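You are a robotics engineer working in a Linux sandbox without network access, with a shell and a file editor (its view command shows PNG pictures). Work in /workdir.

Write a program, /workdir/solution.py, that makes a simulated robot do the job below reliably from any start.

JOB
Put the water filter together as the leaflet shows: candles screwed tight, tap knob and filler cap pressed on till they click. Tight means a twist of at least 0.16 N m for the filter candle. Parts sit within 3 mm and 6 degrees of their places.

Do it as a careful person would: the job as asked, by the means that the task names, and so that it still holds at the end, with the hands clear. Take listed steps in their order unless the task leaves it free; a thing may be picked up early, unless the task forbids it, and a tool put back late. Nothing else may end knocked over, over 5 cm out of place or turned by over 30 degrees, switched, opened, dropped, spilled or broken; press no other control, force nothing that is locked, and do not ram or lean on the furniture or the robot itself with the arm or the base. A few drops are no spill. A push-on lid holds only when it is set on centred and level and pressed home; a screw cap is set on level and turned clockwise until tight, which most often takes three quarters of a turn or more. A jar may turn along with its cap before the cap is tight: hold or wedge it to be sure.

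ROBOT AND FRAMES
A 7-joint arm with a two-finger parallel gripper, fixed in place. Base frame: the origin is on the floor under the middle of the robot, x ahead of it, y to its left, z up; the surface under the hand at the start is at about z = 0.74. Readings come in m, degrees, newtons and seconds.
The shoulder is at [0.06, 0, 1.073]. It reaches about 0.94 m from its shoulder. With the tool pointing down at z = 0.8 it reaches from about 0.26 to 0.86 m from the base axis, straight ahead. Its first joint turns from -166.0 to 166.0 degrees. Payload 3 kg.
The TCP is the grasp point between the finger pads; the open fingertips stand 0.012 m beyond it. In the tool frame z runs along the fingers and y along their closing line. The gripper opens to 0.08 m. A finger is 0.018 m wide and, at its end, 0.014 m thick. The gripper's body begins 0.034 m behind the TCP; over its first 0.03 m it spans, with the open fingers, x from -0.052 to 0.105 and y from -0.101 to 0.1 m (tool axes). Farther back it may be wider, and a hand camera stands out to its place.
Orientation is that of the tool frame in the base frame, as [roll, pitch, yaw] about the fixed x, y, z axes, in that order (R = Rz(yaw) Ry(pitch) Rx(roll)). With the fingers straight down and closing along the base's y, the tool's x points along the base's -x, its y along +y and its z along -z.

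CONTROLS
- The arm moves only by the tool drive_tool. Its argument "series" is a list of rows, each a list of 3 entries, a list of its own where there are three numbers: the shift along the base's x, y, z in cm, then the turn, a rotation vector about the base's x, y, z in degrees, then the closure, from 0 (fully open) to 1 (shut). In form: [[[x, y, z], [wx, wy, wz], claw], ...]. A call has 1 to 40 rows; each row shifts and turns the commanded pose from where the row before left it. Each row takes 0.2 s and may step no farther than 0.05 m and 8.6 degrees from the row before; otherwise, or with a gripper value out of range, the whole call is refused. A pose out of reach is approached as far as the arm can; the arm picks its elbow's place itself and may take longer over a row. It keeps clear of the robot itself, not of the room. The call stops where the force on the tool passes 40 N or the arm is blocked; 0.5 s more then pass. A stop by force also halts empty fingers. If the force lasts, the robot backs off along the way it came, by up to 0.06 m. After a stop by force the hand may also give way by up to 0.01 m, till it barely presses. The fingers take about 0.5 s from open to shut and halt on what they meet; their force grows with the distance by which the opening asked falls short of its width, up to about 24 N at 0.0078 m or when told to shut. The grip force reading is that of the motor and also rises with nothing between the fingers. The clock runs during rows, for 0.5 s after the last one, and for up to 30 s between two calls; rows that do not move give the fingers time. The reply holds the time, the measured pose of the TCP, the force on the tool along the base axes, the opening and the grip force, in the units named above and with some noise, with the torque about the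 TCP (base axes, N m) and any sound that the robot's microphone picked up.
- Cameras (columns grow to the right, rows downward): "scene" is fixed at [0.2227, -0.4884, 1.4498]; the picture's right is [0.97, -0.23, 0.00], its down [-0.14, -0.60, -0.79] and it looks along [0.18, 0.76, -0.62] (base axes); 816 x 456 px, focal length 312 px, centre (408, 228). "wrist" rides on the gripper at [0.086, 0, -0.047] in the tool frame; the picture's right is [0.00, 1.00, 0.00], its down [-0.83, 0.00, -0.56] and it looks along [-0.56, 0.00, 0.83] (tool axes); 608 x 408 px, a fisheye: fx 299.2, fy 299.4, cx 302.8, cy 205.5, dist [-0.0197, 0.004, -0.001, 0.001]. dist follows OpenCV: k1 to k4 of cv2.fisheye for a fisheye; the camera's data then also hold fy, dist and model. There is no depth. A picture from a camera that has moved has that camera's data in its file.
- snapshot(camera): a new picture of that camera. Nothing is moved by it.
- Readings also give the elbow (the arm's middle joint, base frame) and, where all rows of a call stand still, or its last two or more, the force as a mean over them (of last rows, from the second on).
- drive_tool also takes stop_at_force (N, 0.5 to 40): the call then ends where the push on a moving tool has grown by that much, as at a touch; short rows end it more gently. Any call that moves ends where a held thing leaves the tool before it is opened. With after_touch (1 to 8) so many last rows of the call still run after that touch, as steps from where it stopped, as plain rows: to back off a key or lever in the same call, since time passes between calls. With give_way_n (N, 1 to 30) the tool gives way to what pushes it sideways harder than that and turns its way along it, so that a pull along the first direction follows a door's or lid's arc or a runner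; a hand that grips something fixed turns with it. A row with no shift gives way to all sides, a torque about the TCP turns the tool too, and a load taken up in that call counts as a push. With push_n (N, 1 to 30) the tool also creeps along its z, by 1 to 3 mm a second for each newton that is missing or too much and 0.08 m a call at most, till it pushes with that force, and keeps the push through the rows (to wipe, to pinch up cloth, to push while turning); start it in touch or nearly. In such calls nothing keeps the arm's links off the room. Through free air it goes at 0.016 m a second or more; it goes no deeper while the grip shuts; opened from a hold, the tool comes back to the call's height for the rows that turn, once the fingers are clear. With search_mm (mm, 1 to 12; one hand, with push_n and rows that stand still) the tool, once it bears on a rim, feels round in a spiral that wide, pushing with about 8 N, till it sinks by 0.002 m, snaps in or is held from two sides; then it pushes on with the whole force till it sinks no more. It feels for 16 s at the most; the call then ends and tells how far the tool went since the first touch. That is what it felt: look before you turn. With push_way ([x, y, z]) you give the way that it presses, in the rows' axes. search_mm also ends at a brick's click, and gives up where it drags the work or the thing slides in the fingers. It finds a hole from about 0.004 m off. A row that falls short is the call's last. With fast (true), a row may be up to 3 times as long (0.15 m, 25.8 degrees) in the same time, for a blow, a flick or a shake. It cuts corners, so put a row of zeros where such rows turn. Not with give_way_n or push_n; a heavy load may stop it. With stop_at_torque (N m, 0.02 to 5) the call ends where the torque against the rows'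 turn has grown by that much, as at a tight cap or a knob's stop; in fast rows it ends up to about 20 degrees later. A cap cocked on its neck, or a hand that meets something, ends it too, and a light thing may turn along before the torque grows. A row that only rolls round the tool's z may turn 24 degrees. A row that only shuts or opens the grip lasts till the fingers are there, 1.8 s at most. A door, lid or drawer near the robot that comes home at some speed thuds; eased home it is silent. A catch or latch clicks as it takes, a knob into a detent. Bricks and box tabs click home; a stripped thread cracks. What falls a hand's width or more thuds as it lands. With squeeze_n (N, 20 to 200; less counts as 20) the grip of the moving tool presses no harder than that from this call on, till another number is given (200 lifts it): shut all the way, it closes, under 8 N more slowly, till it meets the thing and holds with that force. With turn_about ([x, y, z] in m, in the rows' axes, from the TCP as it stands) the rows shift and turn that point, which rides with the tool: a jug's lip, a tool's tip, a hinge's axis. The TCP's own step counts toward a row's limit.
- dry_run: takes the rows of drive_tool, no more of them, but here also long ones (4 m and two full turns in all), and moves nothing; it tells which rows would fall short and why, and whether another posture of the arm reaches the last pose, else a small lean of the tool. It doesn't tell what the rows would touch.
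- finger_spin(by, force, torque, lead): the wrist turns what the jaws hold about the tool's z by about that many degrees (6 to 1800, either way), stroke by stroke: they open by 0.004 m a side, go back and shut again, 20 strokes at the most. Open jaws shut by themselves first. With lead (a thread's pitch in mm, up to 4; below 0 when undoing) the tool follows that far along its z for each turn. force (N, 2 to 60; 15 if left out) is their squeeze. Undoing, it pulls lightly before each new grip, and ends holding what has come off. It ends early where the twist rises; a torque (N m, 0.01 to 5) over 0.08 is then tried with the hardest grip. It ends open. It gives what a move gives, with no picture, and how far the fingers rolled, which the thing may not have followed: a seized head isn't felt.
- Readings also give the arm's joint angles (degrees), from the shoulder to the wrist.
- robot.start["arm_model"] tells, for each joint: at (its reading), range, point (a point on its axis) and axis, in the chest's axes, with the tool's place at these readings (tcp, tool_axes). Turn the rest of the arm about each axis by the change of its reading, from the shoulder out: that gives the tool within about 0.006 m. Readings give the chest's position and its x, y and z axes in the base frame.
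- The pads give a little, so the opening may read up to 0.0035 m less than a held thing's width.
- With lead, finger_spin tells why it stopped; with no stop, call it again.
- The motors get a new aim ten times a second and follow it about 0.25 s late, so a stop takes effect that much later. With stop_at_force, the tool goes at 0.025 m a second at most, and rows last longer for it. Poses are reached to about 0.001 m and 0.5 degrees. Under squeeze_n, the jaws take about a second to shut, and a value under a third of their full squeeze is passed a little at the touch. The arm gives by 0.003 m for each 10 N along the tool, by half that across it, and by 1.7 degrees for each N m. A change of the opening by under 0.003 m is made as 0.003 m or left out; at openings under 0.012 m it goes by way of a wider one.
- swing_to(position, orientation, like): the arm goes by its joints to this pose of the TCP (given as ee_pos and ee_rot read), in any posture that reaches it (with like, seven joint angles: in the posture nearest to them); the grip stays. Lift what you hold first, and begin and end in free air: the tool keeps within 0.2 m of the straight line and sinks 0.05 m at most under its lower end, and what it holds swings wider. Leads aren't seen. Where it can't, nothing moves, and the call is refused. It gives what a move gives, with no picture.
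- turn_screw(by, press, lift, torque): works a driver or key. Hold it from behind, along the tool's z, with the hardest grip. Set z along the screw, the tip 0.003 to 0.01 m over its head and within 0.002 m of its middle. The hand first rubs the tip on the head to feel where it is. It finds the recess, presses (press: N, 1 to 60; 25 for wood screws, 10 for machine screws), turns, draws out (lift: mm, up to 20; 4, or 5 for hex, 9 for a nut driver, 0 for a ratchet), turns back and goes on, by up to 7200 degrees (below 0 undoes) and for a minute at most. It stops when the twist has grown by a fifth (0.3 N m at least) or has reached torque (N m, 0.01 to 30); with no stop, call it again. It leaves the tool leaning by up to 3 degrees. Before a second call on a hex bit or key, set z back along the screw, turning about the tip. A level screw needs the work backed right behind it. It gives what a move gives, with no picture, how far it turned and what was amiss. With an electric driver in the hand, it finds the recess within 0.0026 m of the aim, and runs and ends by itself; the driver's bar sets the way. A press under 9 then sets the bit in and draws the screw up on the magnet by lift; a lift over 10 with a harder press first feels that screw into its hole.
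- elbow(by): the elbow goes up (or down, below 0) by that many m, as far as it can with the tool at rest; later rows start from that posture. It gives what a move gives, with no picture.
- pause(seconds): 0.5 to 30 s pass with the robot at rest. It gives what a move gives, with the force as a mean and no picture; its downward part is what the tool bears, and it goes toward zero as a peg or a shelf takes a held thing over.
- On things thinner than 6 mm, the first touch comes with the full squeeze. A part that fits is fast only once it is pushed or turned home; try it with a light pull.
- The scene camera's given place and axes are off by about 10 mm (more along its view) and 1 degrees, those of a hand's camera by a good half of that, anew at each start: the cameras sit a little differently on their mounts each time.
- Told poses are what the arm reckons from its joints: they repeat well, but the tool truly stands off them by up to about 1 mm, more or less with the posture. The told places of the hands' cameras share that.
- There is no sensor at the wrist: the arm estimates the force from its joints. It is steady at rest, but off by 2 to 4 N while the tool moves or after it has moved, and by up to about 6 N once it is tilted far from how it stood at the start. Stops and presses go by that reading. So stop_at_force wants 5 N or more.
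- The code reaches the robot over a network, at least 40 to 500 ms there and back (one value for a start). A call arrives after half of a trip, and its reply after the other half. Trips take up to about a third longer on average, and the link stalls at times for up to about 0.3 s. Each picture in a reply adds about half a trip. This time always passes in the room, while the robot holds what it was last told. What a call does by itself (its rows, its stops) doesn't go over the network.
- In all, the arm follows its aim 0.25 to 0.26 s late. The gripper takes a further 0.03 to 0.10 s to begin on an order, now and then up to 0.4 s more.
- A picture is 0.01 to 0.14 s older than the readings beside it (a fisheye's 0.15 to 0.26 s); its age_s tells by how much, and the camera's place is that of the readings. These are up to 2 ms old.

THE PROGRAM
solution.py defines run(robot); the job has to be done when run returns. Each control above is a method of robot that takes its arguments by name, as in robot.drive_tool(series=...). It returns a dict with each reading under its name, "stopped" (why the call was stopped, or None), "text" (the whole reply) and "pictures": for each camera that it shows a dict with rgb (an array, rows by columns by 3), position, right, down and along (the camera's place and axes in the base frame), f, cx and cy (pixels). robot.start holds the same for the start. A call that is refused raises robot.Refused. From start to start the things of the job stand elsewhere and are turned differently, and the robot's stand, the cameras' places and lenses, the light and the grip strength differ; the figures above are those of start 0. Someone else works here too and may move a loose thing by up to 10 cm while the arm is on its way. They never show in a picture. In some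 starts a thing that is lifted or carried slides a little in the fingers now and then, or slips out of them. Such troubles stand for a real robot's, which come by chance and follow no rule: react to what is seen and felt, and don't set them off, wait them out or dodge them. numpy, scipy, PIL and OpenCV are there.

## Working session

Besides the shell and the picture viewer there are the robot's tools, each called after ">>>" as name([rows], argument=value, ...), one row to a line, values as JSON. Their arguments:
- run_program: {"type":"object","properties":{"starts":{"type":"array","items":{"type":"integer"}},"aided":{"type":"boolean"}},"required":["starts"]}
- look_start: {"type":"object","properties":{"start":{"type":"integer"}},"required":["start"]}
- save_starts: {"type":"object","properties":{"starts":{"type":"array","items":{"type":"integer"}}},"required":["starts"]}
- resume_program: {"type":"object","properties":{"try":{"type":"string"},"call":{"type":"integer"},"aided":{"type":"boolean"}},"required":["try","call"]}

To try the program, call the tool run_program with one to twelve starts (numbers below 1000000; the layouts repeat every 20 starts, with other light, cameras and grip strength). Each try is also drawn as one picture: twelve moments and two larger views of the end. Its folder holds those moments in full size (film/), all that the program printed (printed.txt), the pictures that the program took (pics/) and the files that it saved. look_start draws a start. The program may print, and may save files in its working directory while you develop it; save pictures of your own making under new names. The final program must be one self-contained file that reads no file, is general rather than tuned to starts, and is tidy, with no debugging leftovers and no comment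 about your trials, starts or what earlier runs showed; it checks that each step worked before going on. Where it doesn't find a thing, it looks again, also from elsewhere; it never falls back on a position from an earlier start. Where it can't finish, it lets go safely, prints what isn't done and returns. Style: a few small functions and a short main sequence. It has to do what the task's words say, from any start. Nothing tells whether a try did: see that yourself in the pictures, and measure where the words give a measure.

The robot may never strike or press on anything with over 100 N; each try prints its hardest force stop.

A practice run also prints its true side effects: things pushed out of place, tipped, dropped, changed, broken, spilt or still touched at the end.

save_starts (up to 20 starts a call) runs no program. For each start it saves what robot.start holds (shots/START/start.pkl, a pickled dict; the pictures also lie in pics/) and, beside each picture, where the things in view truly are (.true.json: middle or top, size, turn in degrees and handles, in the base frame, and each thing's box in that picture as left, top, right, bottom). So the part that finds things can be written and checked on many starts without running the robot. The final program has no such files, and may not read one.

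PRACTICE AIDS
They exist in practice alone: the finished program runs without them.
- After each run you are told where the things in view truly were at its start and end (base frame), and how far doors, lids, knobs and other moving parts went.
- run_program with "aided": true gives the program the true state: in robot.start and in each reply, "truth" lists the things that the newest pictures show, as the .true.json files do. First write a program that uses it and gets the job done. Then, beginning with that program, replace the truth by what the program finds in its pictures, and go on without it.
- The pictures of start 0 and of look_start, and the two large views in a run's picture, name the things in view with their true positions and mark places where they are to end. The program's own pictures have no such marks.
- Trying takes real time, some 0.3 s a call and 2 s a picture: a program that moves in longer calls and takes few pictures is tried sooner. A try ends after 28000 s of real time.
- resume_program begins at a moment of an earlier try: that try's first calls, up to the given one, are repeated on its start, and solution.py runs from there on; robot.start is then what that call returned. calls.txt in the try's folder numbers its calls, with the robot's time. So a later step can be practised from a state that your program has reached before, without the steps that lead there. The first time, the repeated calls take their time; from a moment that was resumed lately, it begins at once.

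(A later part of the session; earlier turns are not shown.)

View /workdir/pics/m.png

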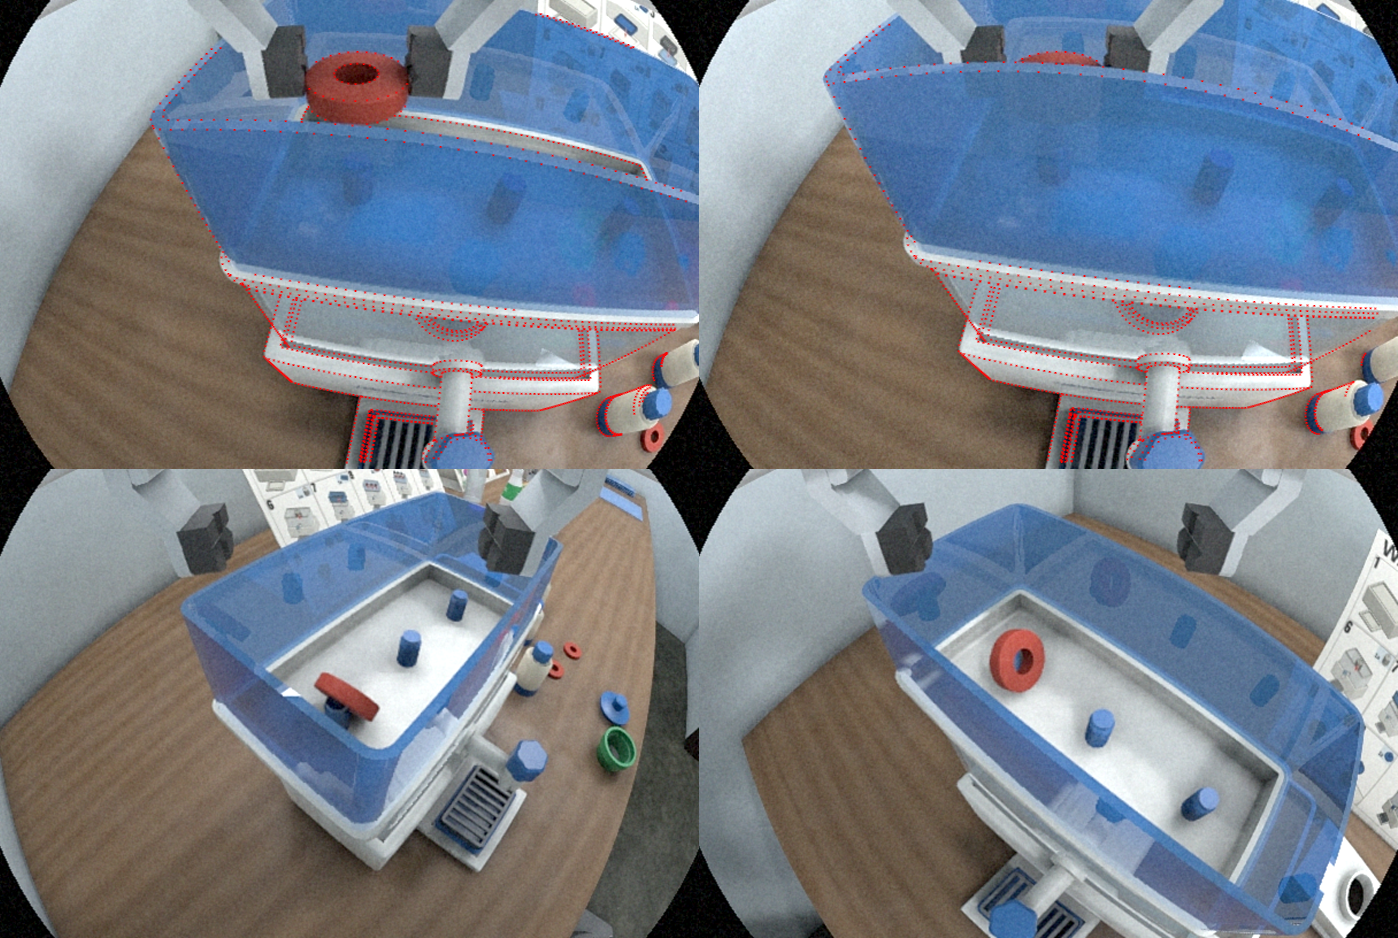

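```bash
cd /workdir; ls; ls src dev; wc -l src/*; cat build.sh; cat src/a_shapes.py
```

```text
build.sh
dev
lay.py
lg.sh
pics
runs
shots
solution.py
src
start0
tri.py
dev:
base.py
calib0.py
cfg.py
collect.py
debug.py
e_job_old.py
fk.py
geo.py
lib.py
m1.py
m2.py
meas.py
show.py
t13.py
t_cal.py
t_grip.py
t_lay.py
t_plan.py
t_survey.py
t_x.py
vv.py
x1.py
x2.py
x3.py
x4.py
x5.py

src:
a_shapes.py
b_sight.py
c_arm.py
d_plan.py
e_job.py
f_main.py
  232 src/a_shapes.py
  281 src/b_sight.py
  123 src/c_arm.py
  177 src/d_plan.py
  368 src/e_job.py
   24 src/f_main.py
 1205 total
#!/bin/bash
# ./build.sh        final program;   ./build.sh dev "cfg lines"   with the development harness
cd /workdir; cat src/*.py > solution.py
if [ "$1" = dev ]; then cat dev/debug.py >> solution.py; echo -e "$2" > dev/cfg.py; fi
python3 -m py_compile solution.py; rm -rf __pycache__
"""Assembles the water filter in the leaflet's order, guided by the wrist camera and by touch."""
import contextlib
import itertools
import re

import cv2
import numpy as np
from numpy.linalg import inv, norm
from scipy.spatial.distance import cdist
from scipy.spatial.transform import Rotation

MM = 0.001
X, Y, Z = np.eye(3)


class Trouble(Exception):
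    """A step that can't be finished."""


# ---------------------------------------------------------------- frames

def pose(place=(0, 0, 0), turn=(0, 0, 0)):
    """A 4x4 frame from a place and a rotation vector in degrees."""
    frame = np.eye(4)
    frame[:3, :3] = Rotation.from_rotvec(np.array(turn, float), degrees=True).as_matrix()
    frame[:3, 3] = place
    return frame


def shift(x=0, y=0, z=0):
    """A shift given in mm."""
    return pose(np.array([x, y, z]) * MM)


def spin(axis, degrees):
    return pose(turn=axis * degrees)


def nudged(frame, move=(0, 0, 0), turn=(0, 0, 0)):
    """The frame shifted, and turned about its own origin, along the base's axes."""
    result = pose(turn=turn) @ frame
    result[:3, 3] = frame[:3, 3] + move
    return result


def carry(frame, points):
    return points @ frame[:3, :3].T + frame[:3, 3]


def unit(vectors):
    return vectors / (norm(vectors, axis=-1, keepdims=True) + 1e-12)


def turn_between(a, b):
    return Rotation.from_matrix(b[:3, :3] @ a[:3, :3].T).as_rotvec(degrees=True)


def bearing(vector):
    return np.degrees(np.arctan2(vector[1], vector[0]))


def tilt(frame):
    return np.degrees(np.arccos(np.clip(frame[2, 2], -1, 1)))


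def ramp(value, low, high):
    return np.clip((value - low) / (high - low), 0, 1)


# ---------------------------------------------------------------- shapes of the parts

def beyond(points, core):
    """Signed distance of points from a box of half sizes `core`."""
    d = np.abs(points) - core
    return norm(np.maximum(d, 0), axis=-1) + np.minimum(d.max(-1), 0)


class Shell:
    """A profile of (r, z) corners in mm, swept round a rectangle of half sizes `core`."""
    CELL = 0.25 * MM

    def __init__(self, profile, core=(0, 0), frame=np.eye(4), clear=False):
        self.profile, self.core = np.array(profile) * MM, np.array(core) * MM
        self.frame, self.clear = frame, clear
        self.origin = self.profile.min(0) - MM
        cells = np.int32((self.profile - self.origin) / self.CELL)
        self.section = cv2.fillPoly(np.zeros(cells.max(0)[::-1] + 5, np.uint8), [cells], 1)
        wide = self.core + self.profile[:, 0].max()
        self.box = np.array([[*-wide, self.profile[:, 1].min()], [*wide, self.profile[:, 1].max()]])
        self.edges = self.sample_edges()

    def outline(self, r):
        """Points round the outline at offset r, and their outward directions."""
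        points, outs = [], []
        arc = max(round(r * np.pi / 2 / (3 * MM)), 0 if self.core.any() else 5)
        for k, sign in enumerate(([1, 1], [-1, 1], [-1, -1], [1, -1])):
            corner = (self.core + min(r, 0)) * sign
            angles = (k + (np.arange(arc) + 0.5) / max(arc, 1)) * np.pi / 2
            count = round(2 * abs(corner[k % 2]) / (3 * MM))
            along = np.outer((np.arange(count) + 0.5) / max(count, 1), -2 * corner * np.eye(2)[k % 2])
            out = np.r_[np.c_[np.cos(angles), np.sin(angles)], np.tile(sign * np.eye(2)[1 - k % 2], (count, 1))]
            points.append(corner + np.r_[np.zeros((arc, 2)), along] + max(r, 0) * out)
            outs.append(out)
        return np.vstack(points), np.vstack(outs)

    def sample_edges(self):
        """For each sample of a crease or possible contour: point, tangent and both face normals."""
        def lifted(out, rz):
            return np.c_[out * rz[0], np.full(len(out), rz[1])]
        ends = np.roll(self.profile, -1, 0)
        steps = unit(ends - self.profile)
        normals = np.c_[steps[:, 1], -steps[:, 0]]
        rows = []
        for k, (start, end) in enumerate(zip(self.profile, ends)):
            if start[0] > 0.2 * MM - self.core.min():
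                points, out = self.outline(start[0])
                rows.append([lifted(points, (1, start[1])), lifted(out[:, ::-1] * [-1, 1], (1, 0)),
                             lifted(out, normals[k - 1]), lifted(out, normals[k])])
            count = round(abs(end[1] - start[1]) / (3 * MM))
            if normals[k, 0] > 0.5 and min(start[0], end[0]) >= 0:
                angles = np.radians(np.arange(5, 360, 10))
                out, left, right = (np.c_[np.cos(angles + d), np.sin(angles + d)] for d in np.radians([0, -5, 5]))
                for share in (np.arange(count) + 0.5) / max(count, 1):
                    rows.append([lifted(out, start + share * (end - start)) + lifted(self.core * np.sign(out), (1, 0)),
                                 lifted(out, steps[k]), lifted(left, normals[k]), lifted(right, normals[k])])
        edges = np.concatenate([np.stack(row, 1) for row in rows]) @ self.frame[:3, :3].T
        edges[:, 0] += self.frame[:3, 3]
        return edges

    def skin(self):
        """Points all over the surface."""
        rounds = [np.linspace(start, end, int(norm(end - start) / (8 * MM)) + 1, endpoint=False)
                  for start, end in zip(self.profile, np.roll(self.profile, -1, 0))]
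        outlines = [(self.outline(r)[0], z) for r, z in np.vstack(rounds)]
        return carry(self.frame, np.vstack([np.c_[points, np.full(len(points), z)] for points, z in outlines]))

    def hides(self, points, eye):
        """Which of the points (in the part's frame) this shell hides from the eye."""
        points, eye = carry(inv(self.frame), points), carry(inv(self.frame), eye)
        rays, enter, leave = crossing(self.box, points, eye)
        hidden = leave > enter
        if hidden.any():
            enter, leave = enter[hidden, None], leave[hidden, None]
            depth = enter + (leave - enter) * np.linspace(0, 1, int((leave - enter).max() / (1.5 * MM)) + 3)
            path = points[hidden, None] + rays[hidden, None] * depth[..., None]
            cells = (np.stack([beyond(path[..., :2], self.core), path[..., 2]], -1) - self.origin) / self.CELL
            cells = np.clip(cells.astype(int), 0, np.array(self.section.shape[::-1]) - 1)
            hidden[hidden] = self.section[cells[..., 1], cells[..., 0]].any(1)
        return hidden


def crossing(box, points, eye):
    """The rays from the points to the eye, and where along them they enter and leave the box."""
    rays = unit(eye - points) + 1e-9
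    depths = (box[:, None] - points) / rays
    return rays, np.maximum(depths.min(0).max(1), 0.5 * MM), np.minimum(depths.max(0).min(1), norm(eye - points, axis=1))


class Kind:
    """A sort of part: its shells, and the face (z, inner r, outer r, colour) by which it's first noticed."""

    def __init__(self, name, face, shells, period=0):
        self.name, self.shells, self.period = name, shells, period
        self.face, self.colour = np.array(face[:3]) * MM, face[3]
        self.edges = np.concatenate([shell.edges for shell in shells])
        self.cloud = np.vstack([shell.skin() for shell in shells])
        self.box = np.array([self.cloud.min(0), self.cloud.max(0)])


def ring(inner, outer, low, high):
    return [(inner, low), (outer, low), (outer, high), (inner, high)]


TANK = (90, 40)
STUDS = (-60, 0, 60)
STAND = Kind("stand", (91, -6, 3, "white"), [
    Shell([(-55, 4), (2.8, 4), (2.8, 90.7), (-6.1, 90.7), (-6.1, 83.5), (-55, 83.5)], (105, 55)),
    Shell([(-36, 4), (2.9, 4), (2.9, 12.8), (-6.3, 12.8), (-6.3, 7), (-36, 7)], (47, 35.3), shift(y=-97.2))], 360)
DISH = Kind("drip dish", (14, -10, 6.4, "blue"), [
    Shell([(-21.4, 0), (4, 0), (6.4, 3), (6.4, 14), (4, 14), (4, 4), (2, 2), (-21.4, 2)], (33.4, 21.4))], 180)
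GRID = Kind("drip grid", (19, -10, 4.6, "grey"), [
    Shell([(-19.5, 0), (4.6, 0), (4.6, 19), (1.6, 19), (1.6, 18.9), (-19.5, 18.9)], (31.5, 19.5))], 180)
LOWER = Kind("lower tank", (100, 5, 8, "white"), [
    Shell(ring(4.8, 8.2, 92, 100), TANK),
    Shell([(-40, 0), (7.2, 0), (8, 92), (5, 92), (4.2, 3), (-40, 3)], TANK, clear=True),
    Shell(ring(24.9, 27, 3, 13)),
    Shell([(0, 5), (6.3, 5), (11, 16), (11, 38), (3.9, 38), (3.9, 46), (3.2, 47.5), (0, 47.5)], frame=shift(y=-97)),
    Shell([(0, 0), (12.8, 0), (12.8, 4.3), (8, 4.3), (8, 40), (0, 40)], frame=shift(0, -48, 25) @ spin(X, 90))], 360)
UPPER = Kind("upper tank", (76, 5, 8, "blue"), [
    Shell(ring(5.1, 8.1, 16.2, 76), TANK),
    Shell([(-40, 0), (4.2, 0), (4.2, 12), (10.7, 12), (10.7, 16.2), (1.4, 16.2), (1.4, 3), (-40, 3)], TANK),
    *(Shell([(0, 3), (6, 3), (6, 21.5), (4.8, 23.5), (0, 23.5)], frame=shift(x)) for x in STUDS)], 180)
COVER = Kind("cover", (32, -12, 0, "white"), [
    Shell([(-43.8, 11), (0, 11), (0, 32), (-43.8, 32)], (93.8, 43.8)),
    Shell([(0, 0), (4, 0), (4, 8), (10.3, 8), (10.3, 11), (0, 11)], TANK),
    Shell(ring(24.4, 28, 32, 44.2))], 180)
CARTRIDGE = Kind("mineral cartridge", (52, 10, 22, "white"), [
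    Shell([(0, 0), (20.5, 0), (22, 2), (22, 52), (18, 56), (7, 56), (8, 74), (6, 77), (0, 77)])])
CANDLE = Kind("filter candle", (74, 0, 12, "blue"), [
    Shell([(0, 0), (19.6, 0), (19.6, 14), (19, 14), (19, 54), (16, 58), (12.3, 58), (12.3, 74), (0, 74)])])
WASHER = Kind("sealing washer", (8, 6.6, 15.6, "red"), [Shell(ring(6.6, 15.6, 0, 8))])
KNOB = Kind("tap knob", (18, 0, 12, "blue"), [Shell([(0, 0), (12.6, 0), (12.6, 16.3), (11, 18), (0, 18)])])
SIEVE = Kind("filler sieve", (31, 24, 28, "green"), [
    Shell([(0, 0), (20.4, 0), (23.7, 20.2), (28, 20.2), (28, 31.1), (24, 31.1), (24, 23.2), (20.4, 23.2), (18.2, 3.5), (0, 3.5)])])
CAP = Kind("filler cap", (10, 15, 28, "blue"), [
    Shell([(0, 0), (22, 0), (23.7, 8), (28, 8), (28, 10.2), (9, 13.2), (11, 27.1), (9, 29.2), (0, 29.2)])])
PARTS = [UPPER, LOWER, COVER, DISH, SIEVE, CAP, GRID, CARTRIDGE, *[CANDLE] * 3, *[WASHER] * 3, KNOB]


def hand_boxes(opening):
    """The hand as boxes (lowest and highest corner) in the tool frame: four for the fingers, then the body."""
    w = opening / MM / 2
    boxes = [[(-10.5, w, -10), (10.5, w + 15.5, 12)], [(-10.5, -w - 15.5, -10), (10.5, -w, 12)],
             [(-10.5, w + 3, -40), (10.5, w + 26.5, -10)], [(-10.5, -w - 26.5, -40), (10.5, -w - 3, -10)],
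             [(-21, -101, -50), (21, 101, -34)], [(-31, -104, -130), (31, 104, -48)],
             [(-52, -19, -90), (-31, 19, -47)], [(74, -15, -90), (108, 15, -48)],
             [(31, -8, -110), (80, 8, -68)], [(-50, -50, -280), (50, 50, -105)]]
    return np.array(boxes) * MM


class Thing:
    """One part and where it's believed to be."""

    def __init__(self, kind, frame):
        self.kind, self.frame, self.aside = kind, frame, False

    @property
    def place(self):
        return self.frame[:3, 3]

    def cloud(self):
        return carry(self.frame, self.kind.cloud)
```

```bash
cd /workdir; cat src/b_sight.py src/c_arm.py
```

```text
# ---------------------------------------------------------------- pictures

def camera_frame(picture):
    frame = pose(picture["position"])
    frame[:3, :3] = Rotation.from_matrix(np.array([picture[k] for k in ("right", "down", "along")]).T).as_matrix()
    return frame


def lookup(image, pixels):
    flat = np.ascontiguousarray(pixels, np.float32).reshape(len(pixels), -1, 2)
    return cv2.remap(image, flat, None, cv2.INTER_LINEAR).reshape(pixels.shape[:-1] + image.shape[2:])


def edge_field(image):
    """Per pixel, a vector at twice the angle of the colour gradient; its length nears 1 on a clear edge."""
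    gx, gy = cv2.Sobel(image, -1, 1, 0, scale=1 / 8), cv2.Sobel(image, -1, 0, 1, scale=1 / 8)
    field = np.dstack([(gx * gx - gy * gy).sum(2), 2 * (gx * gy).sum(2)])
    return field / ((gx * gx + gy * gy).sum(2) + (0.035 * (image.mean(2) + 25)) ** 2)[..., None]


def doubled(normals):
    return np.stack([normals[..., 0] ** 2 - normals[..., 1] ** 2, 2 * normals[..., 0] * normals[..., 1]], -1)


def colour_maps(image):
    red, green, blue = np.moveaxis(np.log(image + 8), 2, 0)
    light = image.mean(2) / np.percentile(image.mean(2), 99)
    plain = ramp(red - blue, 0.2, 0.08) * ramp(blue - red, 0.55, 0.4) * ramp(green - red, 0.4, 0.28)
    return {"blue": ramp(blue - red, 0.3, 0.5) * ramp(blue - green, 0.1, 0.22), "red": ramp(red - green, 0.5, 0.7),
            "green": ramp(green - red, 0.2, 0.4) * ramp(green - blue, 0.05, 0.2),
            "white": plain * ramp(light, 0.35, 0.6), "grey": plain * ramp(light, 0.65, 0.5)}


class Camera:
    """Where the wrist camera sits on the tool: as told, and as calibrated."""

    def __init__(self, tool, picture):
        self.told = inv(tool) @ camera_frame(picture)
        self.mount = self.told.copy()


class View:
    """A wrist picture, with the tool's pose when it was taken."""

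    def __init__(self, camera, picture, reading):
        self.camera, self.lens, self.opening = camera, picture, reading["opening"]
        self.tool = camera_frame(picture) @ inv(camera.told)
        self.tool[:3, 3] = reading["ee_pos"]
        self.image = cv2.GaussianBlur(picture["rgb"].astype(np.float32), (0, 0), 0.7)
        self.field, self.colours = edge_field(self.image), colour_maps(self.image)

    @property
    def frame(self):
        return self.tool @ self.camera.mount

    def project(self, points):
        x, y, z = np.moveaxis(carry(inv(self.frame), points), -1, 0)
        radius = np.hypot(x, y) + 1e-12
        angle = np.minimum(np.arctan2(radius, z), 1.5)
        scale = angle * np.polyval([*self.lens["dist"][::-1], 1], angle * angle) / radius
        return np.stack([self.lens["f"] * scale * x + self.lens["cx"], self.lens["fy"] * scale * y + self.lens["cy"]], -1)

    def shows(self, points):
        """Which points lie within the lens's circle and the picture, and not behind the hand."""
        pixels = self.project(points)
        seen = (pixels > 5).all(1) & (pixels < np.array(self.image.shape[1::-1]) - 6).all(1)
        seen &= norm(pixels - [self.lens["cx"], self.lens["cy"]], axis=1) < 0.985 * self.lens["f"]
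        local = carry(inv(self.tool), points)
        for box in hand_boxes(self.opening)[:5] + np.array([[-MM], [MM]]):
            _, enter, leave = crossing(box, local, self.camera.mount[:3, 3])
            seen &= leave <= enter
        return seen

    def edges_of(self, thing, others):
        """The thing's edge samples that this picture should show."""
        eye = carry(inv(thing.frame), self.frame[:3, 3])
        points, _, left, right = np.moveaxis(thing.kind.edges, 1, 0)
        front = [((eye - points) * side).sum(1) > 0 for side in (left, right)]
        edges = thing.kind.edges[(front[0] != front[1]) | front[0] & ((left * right).sum(1) < 0.9)]
        points = carry(thing.frame, edges[:, 0] + 0.6 * MM * unit(edges[:, 2] + edges[:, 3]))
        seen = self.shows(points)
        for cover in [thing, *(other for other in others if other is not thing)]:
            back = inv(cover.frame)
            for shell in cover.kind.shells:
                if seen.any() and not shell.clear:
                    seen[seen] = ~shell.hides(carry(back, points[seen]), carry(back, self.frame[:3, 3]))
        return edges[seen]

    def trace(self, frame, edges):
        """Points, their pixels, the edges' normals there, and how a point's shift moves it along that normal."""
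        points, tangents = carry(frame, edges[:, 0]), edges[:, 1] @ frame[:3, :3].T
        pixels = self.project(points)
        normals = unit(self.project(points + 1e-4 * tangents) - pixels)[:, ::-1] * [-1, 1]
        across = unit(np.cross(points - self.frame[:3, 3], tangents))
        gain = ((self.project(points + 1e-4 * across) - pixels) * normals).sum(1) / 1e-4
        return points, pixels, normals, across * gain[:, None]

    def nearest_edges(self, pixels, normals, reach):
        """How far along each normal the picture's edge lies, and how clear that edge is."""
        steps = np.arange(-reach - 1, reach + 1.1, 0.5)
        lines = pixels[:, None] + normals[:, None] * steps[:, None]
        colours = sum(lookup(self.image, lines + side * normals[:, None, ::-1] * [-1, 1]) for side in (-1, 0, 1)) / 3
        slope = norm(colours[:, 2:] - colours[:, :-2], axis=2)
        before, middle, after = slope[:, :-2], slope[:, 1:-1], slope[:, 2:]
        merit = np.sqrt(middle) * (middle >= before) * (middle > after) * np.exp(-(steps[2:-2] / reach) ** 2)
        best = np.arange(len(pixels)), merit.argmax(1)
        bend = np.minimum(before[best] - 2 * middle[best] + after[best], -1e-6)
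        offsets = steps[2:-2][best[1]] + np.clip(0.25 * (before[best] - after[best]) / bend, -0.25, 0.25)
        return offsets, ramp(middle[best] / (colours[:, 2:-2][best].mean(1) + 20), 0.03, 0.11) * (merit[best] > 0)


# ---------------------------------------------------------------- fitting shapes to pictures

ON_BENCH = np.array([20, 20, 0.01, 0.01, 0.01, 20])
MOUNT_DOUBT = np.array([5, 5, 5, 0.6, 0.6, 0.6])
STEP = np.array([MM] * 3 + [np.pi / 180] * 3)


def fit(things, views, others, doubt, reaches=(4, 3, 2, 1.5), calibrate=False):
    """Moves the things (by about `doubt`: mm and degrees along the base's axes) until their edges match.
    With `calibrate`, the camera's mount and the bench's height are fitted as well."""
    size = 6 * len(things)
    prior = 1 / np.r_[np.tile(doubt, len(things)), np.r_[MOUNT_DOUBT, 10] * (1 if calibrate else 1e-4)] ** 2
    for k, thing in enumerate(things):
        prior[6 * k + 5] += 0 if thing.kind.period else 1e6
    moved = np.zeros(size + 7)
    seen = [[view.edges_of(thing, others) for view in views] for thing in things]
    for reach in reaches:
        blocks = [edge_equations(thing, view, edges, reach, 6 * k, size)
                  for k, thing in enumerate(things) for view, edges in zip(views, seen[k]) if len(edges)]
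        if not blocks:
            return
        rows, offsets, clarity = (np.concatenate(part) for part in zip(*blocks))
        step = np.zeros(size + 7)
        for _ in range(6):
            weights = 0.3 * clarity / (1 + ((offsets - rows @ step) / (0.3 * reach)) ** 2)
            step = np.linalg.solve(rows.T @ (rows * weights[:, None]) + np.diag(prior), rows.T @ (weights * offsets) - prior * moved)
        moved += step
        for k, thing in enumerate(things):
            thing.frame = nudged(thing.frame, (step[6 * k:6 * k + 3] + step[-1] * Z) * MM, step[6 * k + 3:6 * k + 6])
        if calibrate:
            views[0].camera.mount = views[0].camera.mount @ pose(step[size:size + 3] * MM, step[size + 3:size + 6])


def edge_equations(thing, view, edges, reach, column, size):
    points, pixels, normals, gain = view.trace(thing.frame, edges)
    rows = np.zeros((len(edges), size + 7))
    rows[:, column:column + 6] = np.c_[gain, np.cross(points - thing.place, gain)] * STEP
    axes = view.frame[:3, :3]
    rows[:, size:size + 6] = -np.c_[gain @ axes, np.cross(points - view.frame[:3, 3], gain) @ axes] * STEP
    rows[:, -1] = gain[:, 2] * MM
    return (rows, *view.nearest_edges(pixels, normals, reach))


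def best_of(thing, views, others, frames):
    """Puts the thing at that one of the frames where its edges meet the most edges in the pictures."""
    frames, merit = np.array(frames), np.zeros(len(frames))
    for view in views:
        edges = view.edges_of(thing, others)
        if len(edges):
            thinned = edges[::len(edges) // 200 + 1]
            normals = view.trace(thing.frame, thinned)[2]
            pixels = view.project(thinned[:, 0] @ frames[:, :3, :3].transpose(0, 2, 1) + frames[:, None, :3, 3])
            merit += len(edges) * (lookup(view.field, pixels) * doubled(normals)).sum(2).mean(1)
    thing.frame = frames[merit.argmax()]


def around(frame, moves=(), turns=(), pivot=None):
    """All frames got by shifts (axis, span in mm, step) and turns (axis, span in degrees, step) about the pivot."""
    def sums(spans):
        ranges = [np.outer(np.arange(-(span // step), span // step + 1) * step, axis) for axis, span, step in spans]
        return np.array([sum(choice, np.zeros(3)) for choice in itertools.product(*ranges)])
    centre = pose(frame[:3, 3] if pivot is None else pivot)
    turned = np.array([centre @ pose(turn=turn) @ inv(centre) @ frame for turn in sums(turns)])
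    frames = np.tile(turned, (len(sums(moves)), 1, 1))
    frames[:, :3, 3] += np.repeat(sums(moves), len(turned), 0) * MM
    return frames


def face_points(kind, share):
    z, inner, outer = kind.face
    points, out = kind.shells[0].outline(inner + share * (outer - inner))
    return np.c_[points, np.full(len(points), z)], out


def match(thing, views, others):
    """0 to 1: how well the thing's edges and colour show in the pictures, where it's believed to be."""
    hits, tints = [], []
    for view in views:
        edges = view.edges_of(thing, others)
        if len(edges):
            _, pixels, normals, _ = view.trace(thing.frame, edges)
            offsets, clarity = view.nearest_edges(pixels, normals, 2)
            along = ramp((lookup(view.field, pixels) * doubled(normals)).sum(1), 0.1, 0.4)
            hits.extend(along * (clarity > 0) * ramp(np.abs(offsets), 1.5, 0.8))
        points = carry(thing.frame, face_points(thing.kind, 0.5)[0])
        if len(edges) > 20 and view.shows(points).any():
            tints.extend(lookup(view.colours[thing.kind.colour], view.project(points[view.shows(points)])))
    return np.mean(hits) * ramp(np.mean(tints or [1]), 0, 0.35) if len(hits) > 20 else 0.0


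def in_view(thing, views, others):
    """Whether one of the pictures should show most of the thing, and from near by."""
    points = carry(thing.frame, face_points(thing.kind, 0.5)[0])
    return any(view.shows(points).mean() > 0.7 and norm(thing.place - view.frame[:3, 3]) < 0.35
               and len(view.edges_of(thing, others)) > 0.7 * len(view.edges_of(thing, [])) for view in views)


def settle(thing, views, others, span=6):
    """Fits a thing that stands level within `span` mm of where it's believed to be; returns the match."""
    turns = [(Z, 6, 1.5)] if thing.kind.period else []
    best_of(thing, views, others, around(thing.frame, [(X, span, 1.5), (Y, span, 1.5)], turns))
    fit([thing], views, others, ON_BENCH)
    return match(thing, views, others)


# ---------------------------------------------------------------- finding parts on the bench

def plan_view(views, area, cell, z, colour):
    """Colour and edge maps of the level z, fused from the pictures, over an area (frame, width, depth)."""
    frame, width, depth = area
    x, y = np.meshgrid(np.arange(-width / 2, width / 2, cell), np.arange(-depth / 2, depth / 2, cell))
    points = carry(frame, np.dstack([x, y, np.full_like(x, z)]))
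    total, count = 0, 0
    for view in views:
        pixels, coarse = view.project(points), points[::4, ::4]
        seen = view.shows(coarse.reshape(-1, 3)).reshape(coarse.shape[:2]).astype(np.uint8)
        seen = cv2.resize(cv2.erode(seen, np.ones((3, 3))), x.shape[::-1])
        weight = (seen / norm(points - view.frame[:3, 3], axis=2) ** 2)[..., None]
        layers = np.dstack([lookup(view.colours[colour], pixels), edge_field(lookup(view.image, pixels))])
        total, count = total + weight * layers, count + weight
    return points, np.float32(total / (count + 1))


def candidates(kind, views, area, cell, count):
    """The frames where the kind's face shows best."""
    points, layers = plan_view(views, area, cell, kind.face[0], kind.colour)
    (rim, out), face = face_points(kind, 1), np.vstack([face_points(kind, share)[0] for share in (0.3, 0.5, 0.7)])
    half = int(norm(rim[:, :2], axis=1).max() / cell) + 2

    def response(layer, turn, spots, weights):
        kernel = np.zeros((2 * half + 1,) * 2, np.float32)
        cells = np.round(carry(turn, spots) / cell).astype(int) + half
        np.add.at(kernel, (cells[:, 1], cells[:, 0]), weights / len(spots))
        return cv2.filter2D(layers[..., layer], -1, cv2.GaussianBlur(kernel, (3, 3), 0.7), borderType=cv2.BORDER_CONSTANT)

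    turns, merit = [spin(Z, yaw) for yaw in (range(-90, 90, 3) if kind.period else [0])], []
    for turn in turns:
        angles = doubled(out @ turn[:2, :2].T)
        edge = response(1, turn, rim, angles[:, 0]) + response(2, turn, rim, angles[:, 1])
        merit.append(np.maximum(edge, 0) * np.minimum(response(0, turn, face, 1), 0.6))
    best, turn_at = np.max(merit, 0), np.argmax(merit, 0)
    for _ in range(count):
        row, column = np.unravel_index(best.argmax(), best.shape)
        if best[row, column] < 0.02:
            return
        frame = area[0] @ turns[turn_at[row, column]]
        frame[:3, 3] = points[row, column] - kind.face[0] * Z
        yield frame
        cv2.circle(best, (int(column), int(row)), int(0.012 / cell), 0, -1)


def overlaps(a, b):
    def enters(thing, other):
        shell = other.kind.shells[0]
        return beyond(carry(inv(other.frame), thing.cloud())[:, :2], shell.core).min() < shell.profile[:, 0].max() - 6 * MM
    return norm((a.place - b.place)[:2]) < 0.01 or enters(a, b) or enters(b, a)


def find(kind, views, area, others, cell=2 * MM):
    """The best match for one more thing of this kind on the bench, and how good that is."""
    best, best_match = None, 0
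    things = (Thing(kind, frame) for frame in candidates(kind, views, area, cell, 20))
    free = (thing for thing in things if not any(overlaps(thing, other) for other in others))
    for thing in itertools.islice(free, 4):
        found = settle(thing, views, others)
        if found > best_match:
            best, best_match = thing, found
    return best, best_match


# ---------------------------------------------------------------- the arm

SHOULDER = np.array([0.06, 0, 1.073])
STRETCH = 0.711
STROKE = 0.08


def facing(place, heading, lean=0):
    """A tool pose, fingers down, whose camera looks towards `heading`; `lean` tips the fingers that way."""
    return pose(place) @ spin(Z, heading) @ spin(Y, 180 - lean)


def wrist_turn(tool):
    """The tool's heading from straight outward, counted the way the last joint gets there."""
    return (bearing(-tool[:3, 0]) - bearing(tool[:3, 3] - SHOULDER) + 135) % 360 - 135


def wrist_frame(tool):
    """The wrist's frame with the elbow up: x runs to the tool's axis, y along the housing that stands out sideways."""
    frame, flange = tool @ spin(X, 180), tool[:3, 3] - 0.207 * tool[:3, 2]
    return pose(flange - tool[:3, 3]) @ frame @ spin(Z, bearing((flange - SHOULDER) @ frame[:3, :3])) @ shift(-88)


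def stretch(tool):
    return norm(wrist_frame(tool)[:3, 3] - SHOULDER)


def reachable(tool):
    return stretch(tool) <= STRETCH and -90 < wrist_turn(tool) < 180


def within_reach(tool):
    while stretch(tool) > STRETCH:
        tool = nudged(tool, 2 * MM * unit((SHOULDER - tool[:3, 3]) * [1, 1, 0]))
    return tool


def leg(start, goal, speed):
    """Poses from start to goal, eased at both ends, a row apart."""
    move = goal[:3, 3] - start[:3, 3]
    swing = (bearing(goal[:3, 3] - SHOULDER) - bearing(start[:3, 3] - SHOULDER) + 180) % 360 - 180
    swing += wrist_turn(goal) - wrist_turn(start)
    tip = turn_between(start, spin(Z, -swing) @ goal)
    count = int(np.ceil(max(norm(move) / (0.2 * speed), (abs(swing) + norm(tip)) / 7.5, 0.01)))
    pace = np.minimum(np.minimum(np.arange(count + 2) + 1, np.arange(count + 2)[::-1] + 1), 2.0) if count > 1 else np.ones(1)
    shares = np.cumsum(pace) / pace.sum()
    return [nudged(nudged(start, move * s, tip * s), turn=Z * swing * s) for s in shares]


class Arm:
    """Keeps the commanded pose and the latest readings, and turns poses into rows."""

    def __init__(self, robot):
        self.robot, self.reading, self.closure, self.clicked = robot, robot.start, 0.0, False
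        self.aim = self.tool

    @property
    def tool(self):
        frame = pose(self.reading["ee_pos"])
        frame[:3, :3] = Rotation.from_euler("xyz", self.reading["ee_rot"], degrees=True).as_matrix()
        return frame

    @property
    def opening(self):
        return self.reading["opening"]

    def follow(self, poses, **options):
        """Drives through the poses; tells why it was stopped, or None."""
        for first in range(0, len(poses), 40):
            chain = [self.aim, *poses[first:first + 40]]
            series = [[((b - a)[:3, 3] * 100).tolist(), turn_between(a, b).tolist(), self.closure]
                      for a, b in zip(chain, chain[1:])]
            self.reading = self.robot.drive_tool(series=series, **options)
            self.aim = chain[-1]
            self.clicked |= bool(re.search("snap|click", str(self.reading.get("heard"))))
            if self.reading["stopped"]:
                way = unit((chain[-1] - chain[0])[:3, 3])
                aim = nudged(chain[-1], way * (way @ (self.tool - chain[-1])[:3, 3]))
                self.aim = aim if norm((aim - self.tool)[:3]) < 0.02 and norm((aim - self.tool)[:3, 3]) < 3 * MM else self.tool
                break
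        return self.reading["stopped"]

    def move(self, *goals, speed=0.2, **options):
        poses = [step for a, b in zip([self.aim, *goals], goals) for step in leg(a, b, speed)]
        return self.follow(poses + poses[-1:] * 2, **options)

    def rise(self, height, speed=0.1):
        return self.move(within_reach(nudged(self.aim, Z * height)), speed=speed)

    def creep(self, goal, force=6, share=1.0, lift=0.0):
        """Goes slowly, by the way of `lift` above it, a share of the way from the measured pose to the goal; stops at a touch."""
        aim = nudged(self.aim, share * (goal - self.tool)[:3, 3], share * turn_between(self.tool, goal))
        return self.move(nudged(aim, Z * lift), aim, speed=0.025, stop_at_force=force)

    def align(self, goal, tolerance):
        """Comes down to the goal, and again from just above for as long as the joints' friction leaves it too far off."""
        stopped = self.creep(goal)
        for _ in range(6):
            if stopped or norm((goal - self.tool)[:3, 3] * [1, 1, 0.6]) < tolerance:
                break
            stopped = self.creep(goal, share=0.7, lift=0.008)
        return stopped

    def jaws(self, opening):
        self.closure = 1 - min(opening / STROKE, 1)
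        return self.follow([self.aim] * 3)

    def grasp(self, opening):
        for _ in range(3):
            if not self.jaws(opening):
                break
            self.jaws(self.opening + 0.008)

    def take(self, reading):
        self.reading = reading
        self.aim = self.tool

    def raise_elbow(self):
        if abs(self.reading["joint angles"][2]) > 27:
            self.robot.elbow(by=0.2)
            self.follow([self.aim] * 3)
```

```bash
cd /workdir; cat src/d_plan.py
```

```text
# ---------------------------------------------------------------- the leaflet's steps, and how each part is held

class Grip:
    """A way to hold a part, by where the fingertips go in its frame (mm) and the width between them.
    With `roll` the hand comes in leaning sideways, for reach, and the part tips to follow as the fingers shut."""

    def __init__(self, tip, heading, lean, roll, spare, width, squeeze, cost):
        self.tool = facing(np.array(tip) * MM, heading, lean) @ shift(z=-12)
        self.entry = nudged(self.tool, turn=X * roll)
        self.width, self.squeeze, self.opening = width * MM, squeeze * MM, min((width + 2 * spare) * MM, STROKE)
        self.lean, self.cost = lean, cost + (abs(lean) + roll) / 10 + 4 / spare


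def grips(tips, width, headings=range(0, 360, 10), leans=(0, -8, 8, -16, 16, 24, 32), rolls=[0], spares=(10, 5), squeeze=0, cost=0):
    return [Grip(*choice, width, squeeze, cost) for choice in itertools.product(tips, headings, leans, rolls, spares)]


GRIPS = {
    DISH: grips([(x, y, 8.3) for x in (-38.6, 38.6) for y in (-6, -9)], 2.4, [90], (6, 9, 12), spares=[6], cost=1)
    + grips([(0, 0, 4)], 56, (0, 180)),
    GRID: grips([(0, y, 14) for y in (-6, -9, -12)], 72, (90, 270), (0, 3, 6, 9, 12), spares=[4]) + grips([(0, 0, 8)], 48, (0, 180)),
    LOWER: grips([(0, -46.6, 72)], 3, (0, 180), (0, -8, 8), spares=[12]),
    UPPER: grips([(0, -46.6, 50)], 3, (0, 180), (0, -8, 8, -16, 16), (0, 6, 12, 18, 24), [14]),
    KNOB: grips([(0, 0, 8)], 25), CARTRIDGE: grips([(0, 0, 61)], 15), WASHER: grips([(0, 0, 5)], 31.2, squeeze=29.3),
    CANDLE: grips([(0, 0, 61)], 24.6), COVER: grips([(0, 0, 35)], 56), SIEVE: grips([(0, 0, 23)], 56), CAP: grips([(0, 0, 16)], 21)}
LEANS = {kind: 32 for kind in GRIPS} | {WASHER: 0, CANDLE: 0, KNOB: 16, CAP: 16}


class Step:
    """A part, the part that takes it and its seat there. It engages `depth` mm above the seat, is brought to `drop` mm
    above it, and counts as in where it comes to rest less than `short` mm above that."""

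    def __init__(self, kind, base, seat, depth, short, drop=0):
        self.kind, self.base, self.seat = kind, base, seat
        self.depth, self.short, self.drop = depth * MM, short * MM, drop * MM


STEPS = [Step(DISH, STAND, shift(0, -97.2, 7), 6, 3.5), Step(GRID, DISH, shift(z=3.5), 11, 4),
         Step(LOWER, STAND, shift(z=84), 8, 3), Step(KNOB, LOWER, shift(0, -97, 38), 10, 3, drop=2.5),
         Step(CARTRIDGE, LOWER, shift(z=3.7), 10, 4), Step(UPPER, LOWER, shift(z=88), 12, 4),
         *(Step(WASHER, UPPER, shift(x, 0, 4), 22.5, 3, drop=23.5) for x in STUDS),
         *(Step(CANDLE, UPPER, shift(x, 0, 12), 12, 8.5) for x in STUDS),
         Step(COVER, UPPER, shift(z=68.5), 8, 3.5), Step(SIEVE, COVER, shift(z=24), 20, 4),
         Step(CAP, SIEVE, shift(z=23.7), 8, 5)]


# ---------------------------------------------------------------- room for the hand

HAND_ENDS = np.array([(0, -104, -60), (0, 104, -60), (108, 0, -60), (-52, 0, -60)]) * MM
WRIST_BALLS = np.array([(shift(88) @ spin(Z, swing) @ shift(-88, y))[:3, 3] for swing in (-16, 6) for y in (0, 40, 80)])
SIGHT_LINE = np.linspace((86, 0, -47), (36, 0, -8), 12) * MM
BODY = hand_boxes(0)[4:]


class Room:
    """The things near the hand's way, and the outline of the area that's known to hold nothing else."""

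    def __init__(self, things, outline, *frames):
        points, places = np.vstack([thing.cloud() for thing in things]), np.array(frames)[:, :3, 3]
        near = (points > places.min(0) - [0.25, 0.25, 0.1]).all(1) & (points < places.max(0) + [0.25, 0.25, 1]).all(1)
        self.points, self.outline = points[near], outline

    def clearance(self, tool, boxes):
        """The gap, up to 30 mm, between the things and the wrist or these boxes of the tool frame."""
        balls = carry(wrist_frame(tool), WRIST_BALLS)
        gap = cdist(self.points[self.points[:, 2] > balls[:, 2].min() - 0.086], balls).min(initial=0.086) - 0.056
        local = carry(inv(tool), self.points)
        local = local[((local > boxes.min((0, 1)) - gap) & (local < boxes.max((0, 1)) + gap)).all(1)]
        for low, high in boxes:
            gap = beyond(local - (low + high) / 2, (high - low) / 2).min(initial=gap) if gap > 0 else gap
        return gap

    def cost(self, tool, boxes):
        """How awkward this pose of the hand is; infinite where it can't be taken."""
        if not reachable(tool):
            return np.inf
        gap = self.clearance(tool, boxes)
        if gap < 2 * MM:
            return np.inf
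        outside = max(-cv2.pointPolygonTest(self.outline, corner[:2].tolist(), True) for corner in carry(tool, HAND_ENDS))
        blind = cdist(self.points, carry(tool, SIGHT_LINE)).min(initial=1) < 5 * MM
        return 12 * MM / gap + 3 * blind + (max(outside, 0) / 0.04) ** 2 + ((wrist_turn(tool) - 45) / 150) ** 2

    def best_release(self, kind, tool, seat):
        """The least awkward pose that brings a part to the seat, if `tool` is the hand's pose on it; and its cost."""
        tools = [seat @ spin(Z, yaw) @ tool for yaw in ([0] if kind.period else range(0, 360, 10))]
        costs = [self.cost(tool, BODY) for tool in tools]
        return tools[np.argmin(costs)], min(costs)


class Bench:
    """The parts that are built in and those that are still loose."""

    def __init__(self, built, loose):
        self.built, self.loose = built, loose
        points = np.vstack([thing.cloud() for thing in self.things])
        self.area = cv2.convexHull(np.float32(points[:, :2]))
        self.outline = cv2.convexHull(np.float32(np.vstack([points, SHOULDER])[:, :2]))

    @property
    def things(self):
        return self.built + self.loose

    def base(self, step):
        return next(thing for thing in self.built if thing.kind is step.base)

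    def move_filter(self, frame):
        change = frame @ inv(self.built[0].frame)
        for thing in self.built:
            thing.frame = change @ thing.frame

    def room(self, absent, *frames):
        return Room([thing for thing in self.things if thing not in absent], self.outline, *frames)

    def best_grip(self, thing, seat, lean=90, absent=()):
        """The least awkward grip that can be taken where the thing is and let go at the seat, with its cost."""
        here, there = self.room([thing, *absent], thing.frame), self.room([thing, *absent], seat)
        best, least, releases = None, 20, {}
        for grip in sorted((grip for grip in GRIPS[thing.kind] if abs(grip.lean) <= lean), key=lambda grip: grip.cost):
            key = grip if thing.kind.period else grip.lean
            if key not in releases and grip.cost < least:
                releases[key] = there.best_release(thing.kind, grip.tool, seat)[1]
            if grip.cost + releases.get(key, np.inf) < least:
                cost = grip.cost + releases[key] + here.cost(thing.frame @ grip.entry, hand_boxes(grip.opening))
                if cost < least:
                    best, least = grip, cost
        return best, least

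    def free_spot(self, thing, shun):
        """A frame on the bench, within easy reach and away from the place `shun`, with the most room for the thing."""
        stand, (*half, height) = self.built[0].frame, thing.kind.box[1]
        points = carry(inv(stand), np.vstack([other.cloud()[::5] for other in self.things if other is not thing]))
        berth = 0.4 * np.maximum(points[:, 2], height)

        def openness(spot):
            place, gaps = carry(stand, spot), beyond(points[:, :2] - spot[:2], half)
            margins = [gaps.min() - 0.01, cv2.pointPolygonTest(self.area, place[:2].tolist(), True) - half[1] + 0.01,
                       norm((place - shun)[:2]) - 0.11, 0.74 - norm((place - SHOULDER)[:2]),
                       beyond(spot[:2] + [0, 0.135], np.add(half, [0.145, 0.08])) if height > 0.045 else 1]
            return (gaps - berth).min() if min(margins) > 0 else min(margins) - 1
        spots = (np.array([x, y, 0]) * MM for x in range(-300, 450, 15) for y in range(-240, 150, 15))
        spot = max(spots, key=openness)
        return stand @ pose(spot) if openness(spot) > -1 else thing.frame

    def shut_in(self, step):
        """The loose parts that would be hard to get at beside the filter, once this step has made it taller."""
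        filter_then = [*self.built, Thing(step.kind, self.base(step).frame @ step.seat)]
        for thing in self.loose if step.kind in (LOWER, UPPER) else []:
            room, lean = Room(filter_then, self.outline, thing.frame), LEANS[thing.kind] if step.kind is UPPER else 90
            tools = (thing.frame @ grip.entry for grip in GRIPS[thing.kind] if abs(grip.lean) <= lean)
            if thing.kind is not step.kind and not any(reachable(tool) and room.clearance(tool, BODY) > 8 * MM for tool in tools):
                yield thing

    def clearing_move(self, thing, seat):
        """Thing, grip and spot for setting the thing aside, or else the neighbour that most bars it from the seat."""
        near = sorted(self.loose, key=lambda other: norm(other.place - thing.place))[1:5]
        for other in [thing, *sorted(near, key=lambda other: self.best_grip(thing, seat, absent=[other])[1])[:2]]:
            spot = self.free_spot(other, thing.place)
            grip, cost = self.best_grip(other, spot)
            if cost < 8 and spot is not other.frame and not other.aside:
                return other, grip, spot

    def next_move(self, step):
        """The thing to take next, the grip, and a spot to set it aside on (None where it goes to its seat)."""
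        seat = nudged(self.base(step).frame @ step.seat, Z * step.drop)
        wanted = [(thing, *self.best_grip(thing, seat, LEANS[step.kind])) for thing in self.loose if thing.kind is step.kind]
        thing, grip, cost = min(wanted, key=lambda choice: choice[2])
        cramped = [(other, self.free_spot(other, other.place)) for other in self.shut_in(step) if not other.aside]
        for other, goal in cramped + ([(thing, seat)] if cost > (19 if thing.aside else 9.5) else []):
            move = self.clearing_move(other, goal)
            if move:
                return move
        if not grip:
            raise Trouble(f"the hand has no room to take the {step.kind.name}")
        return thing, grip, None
```

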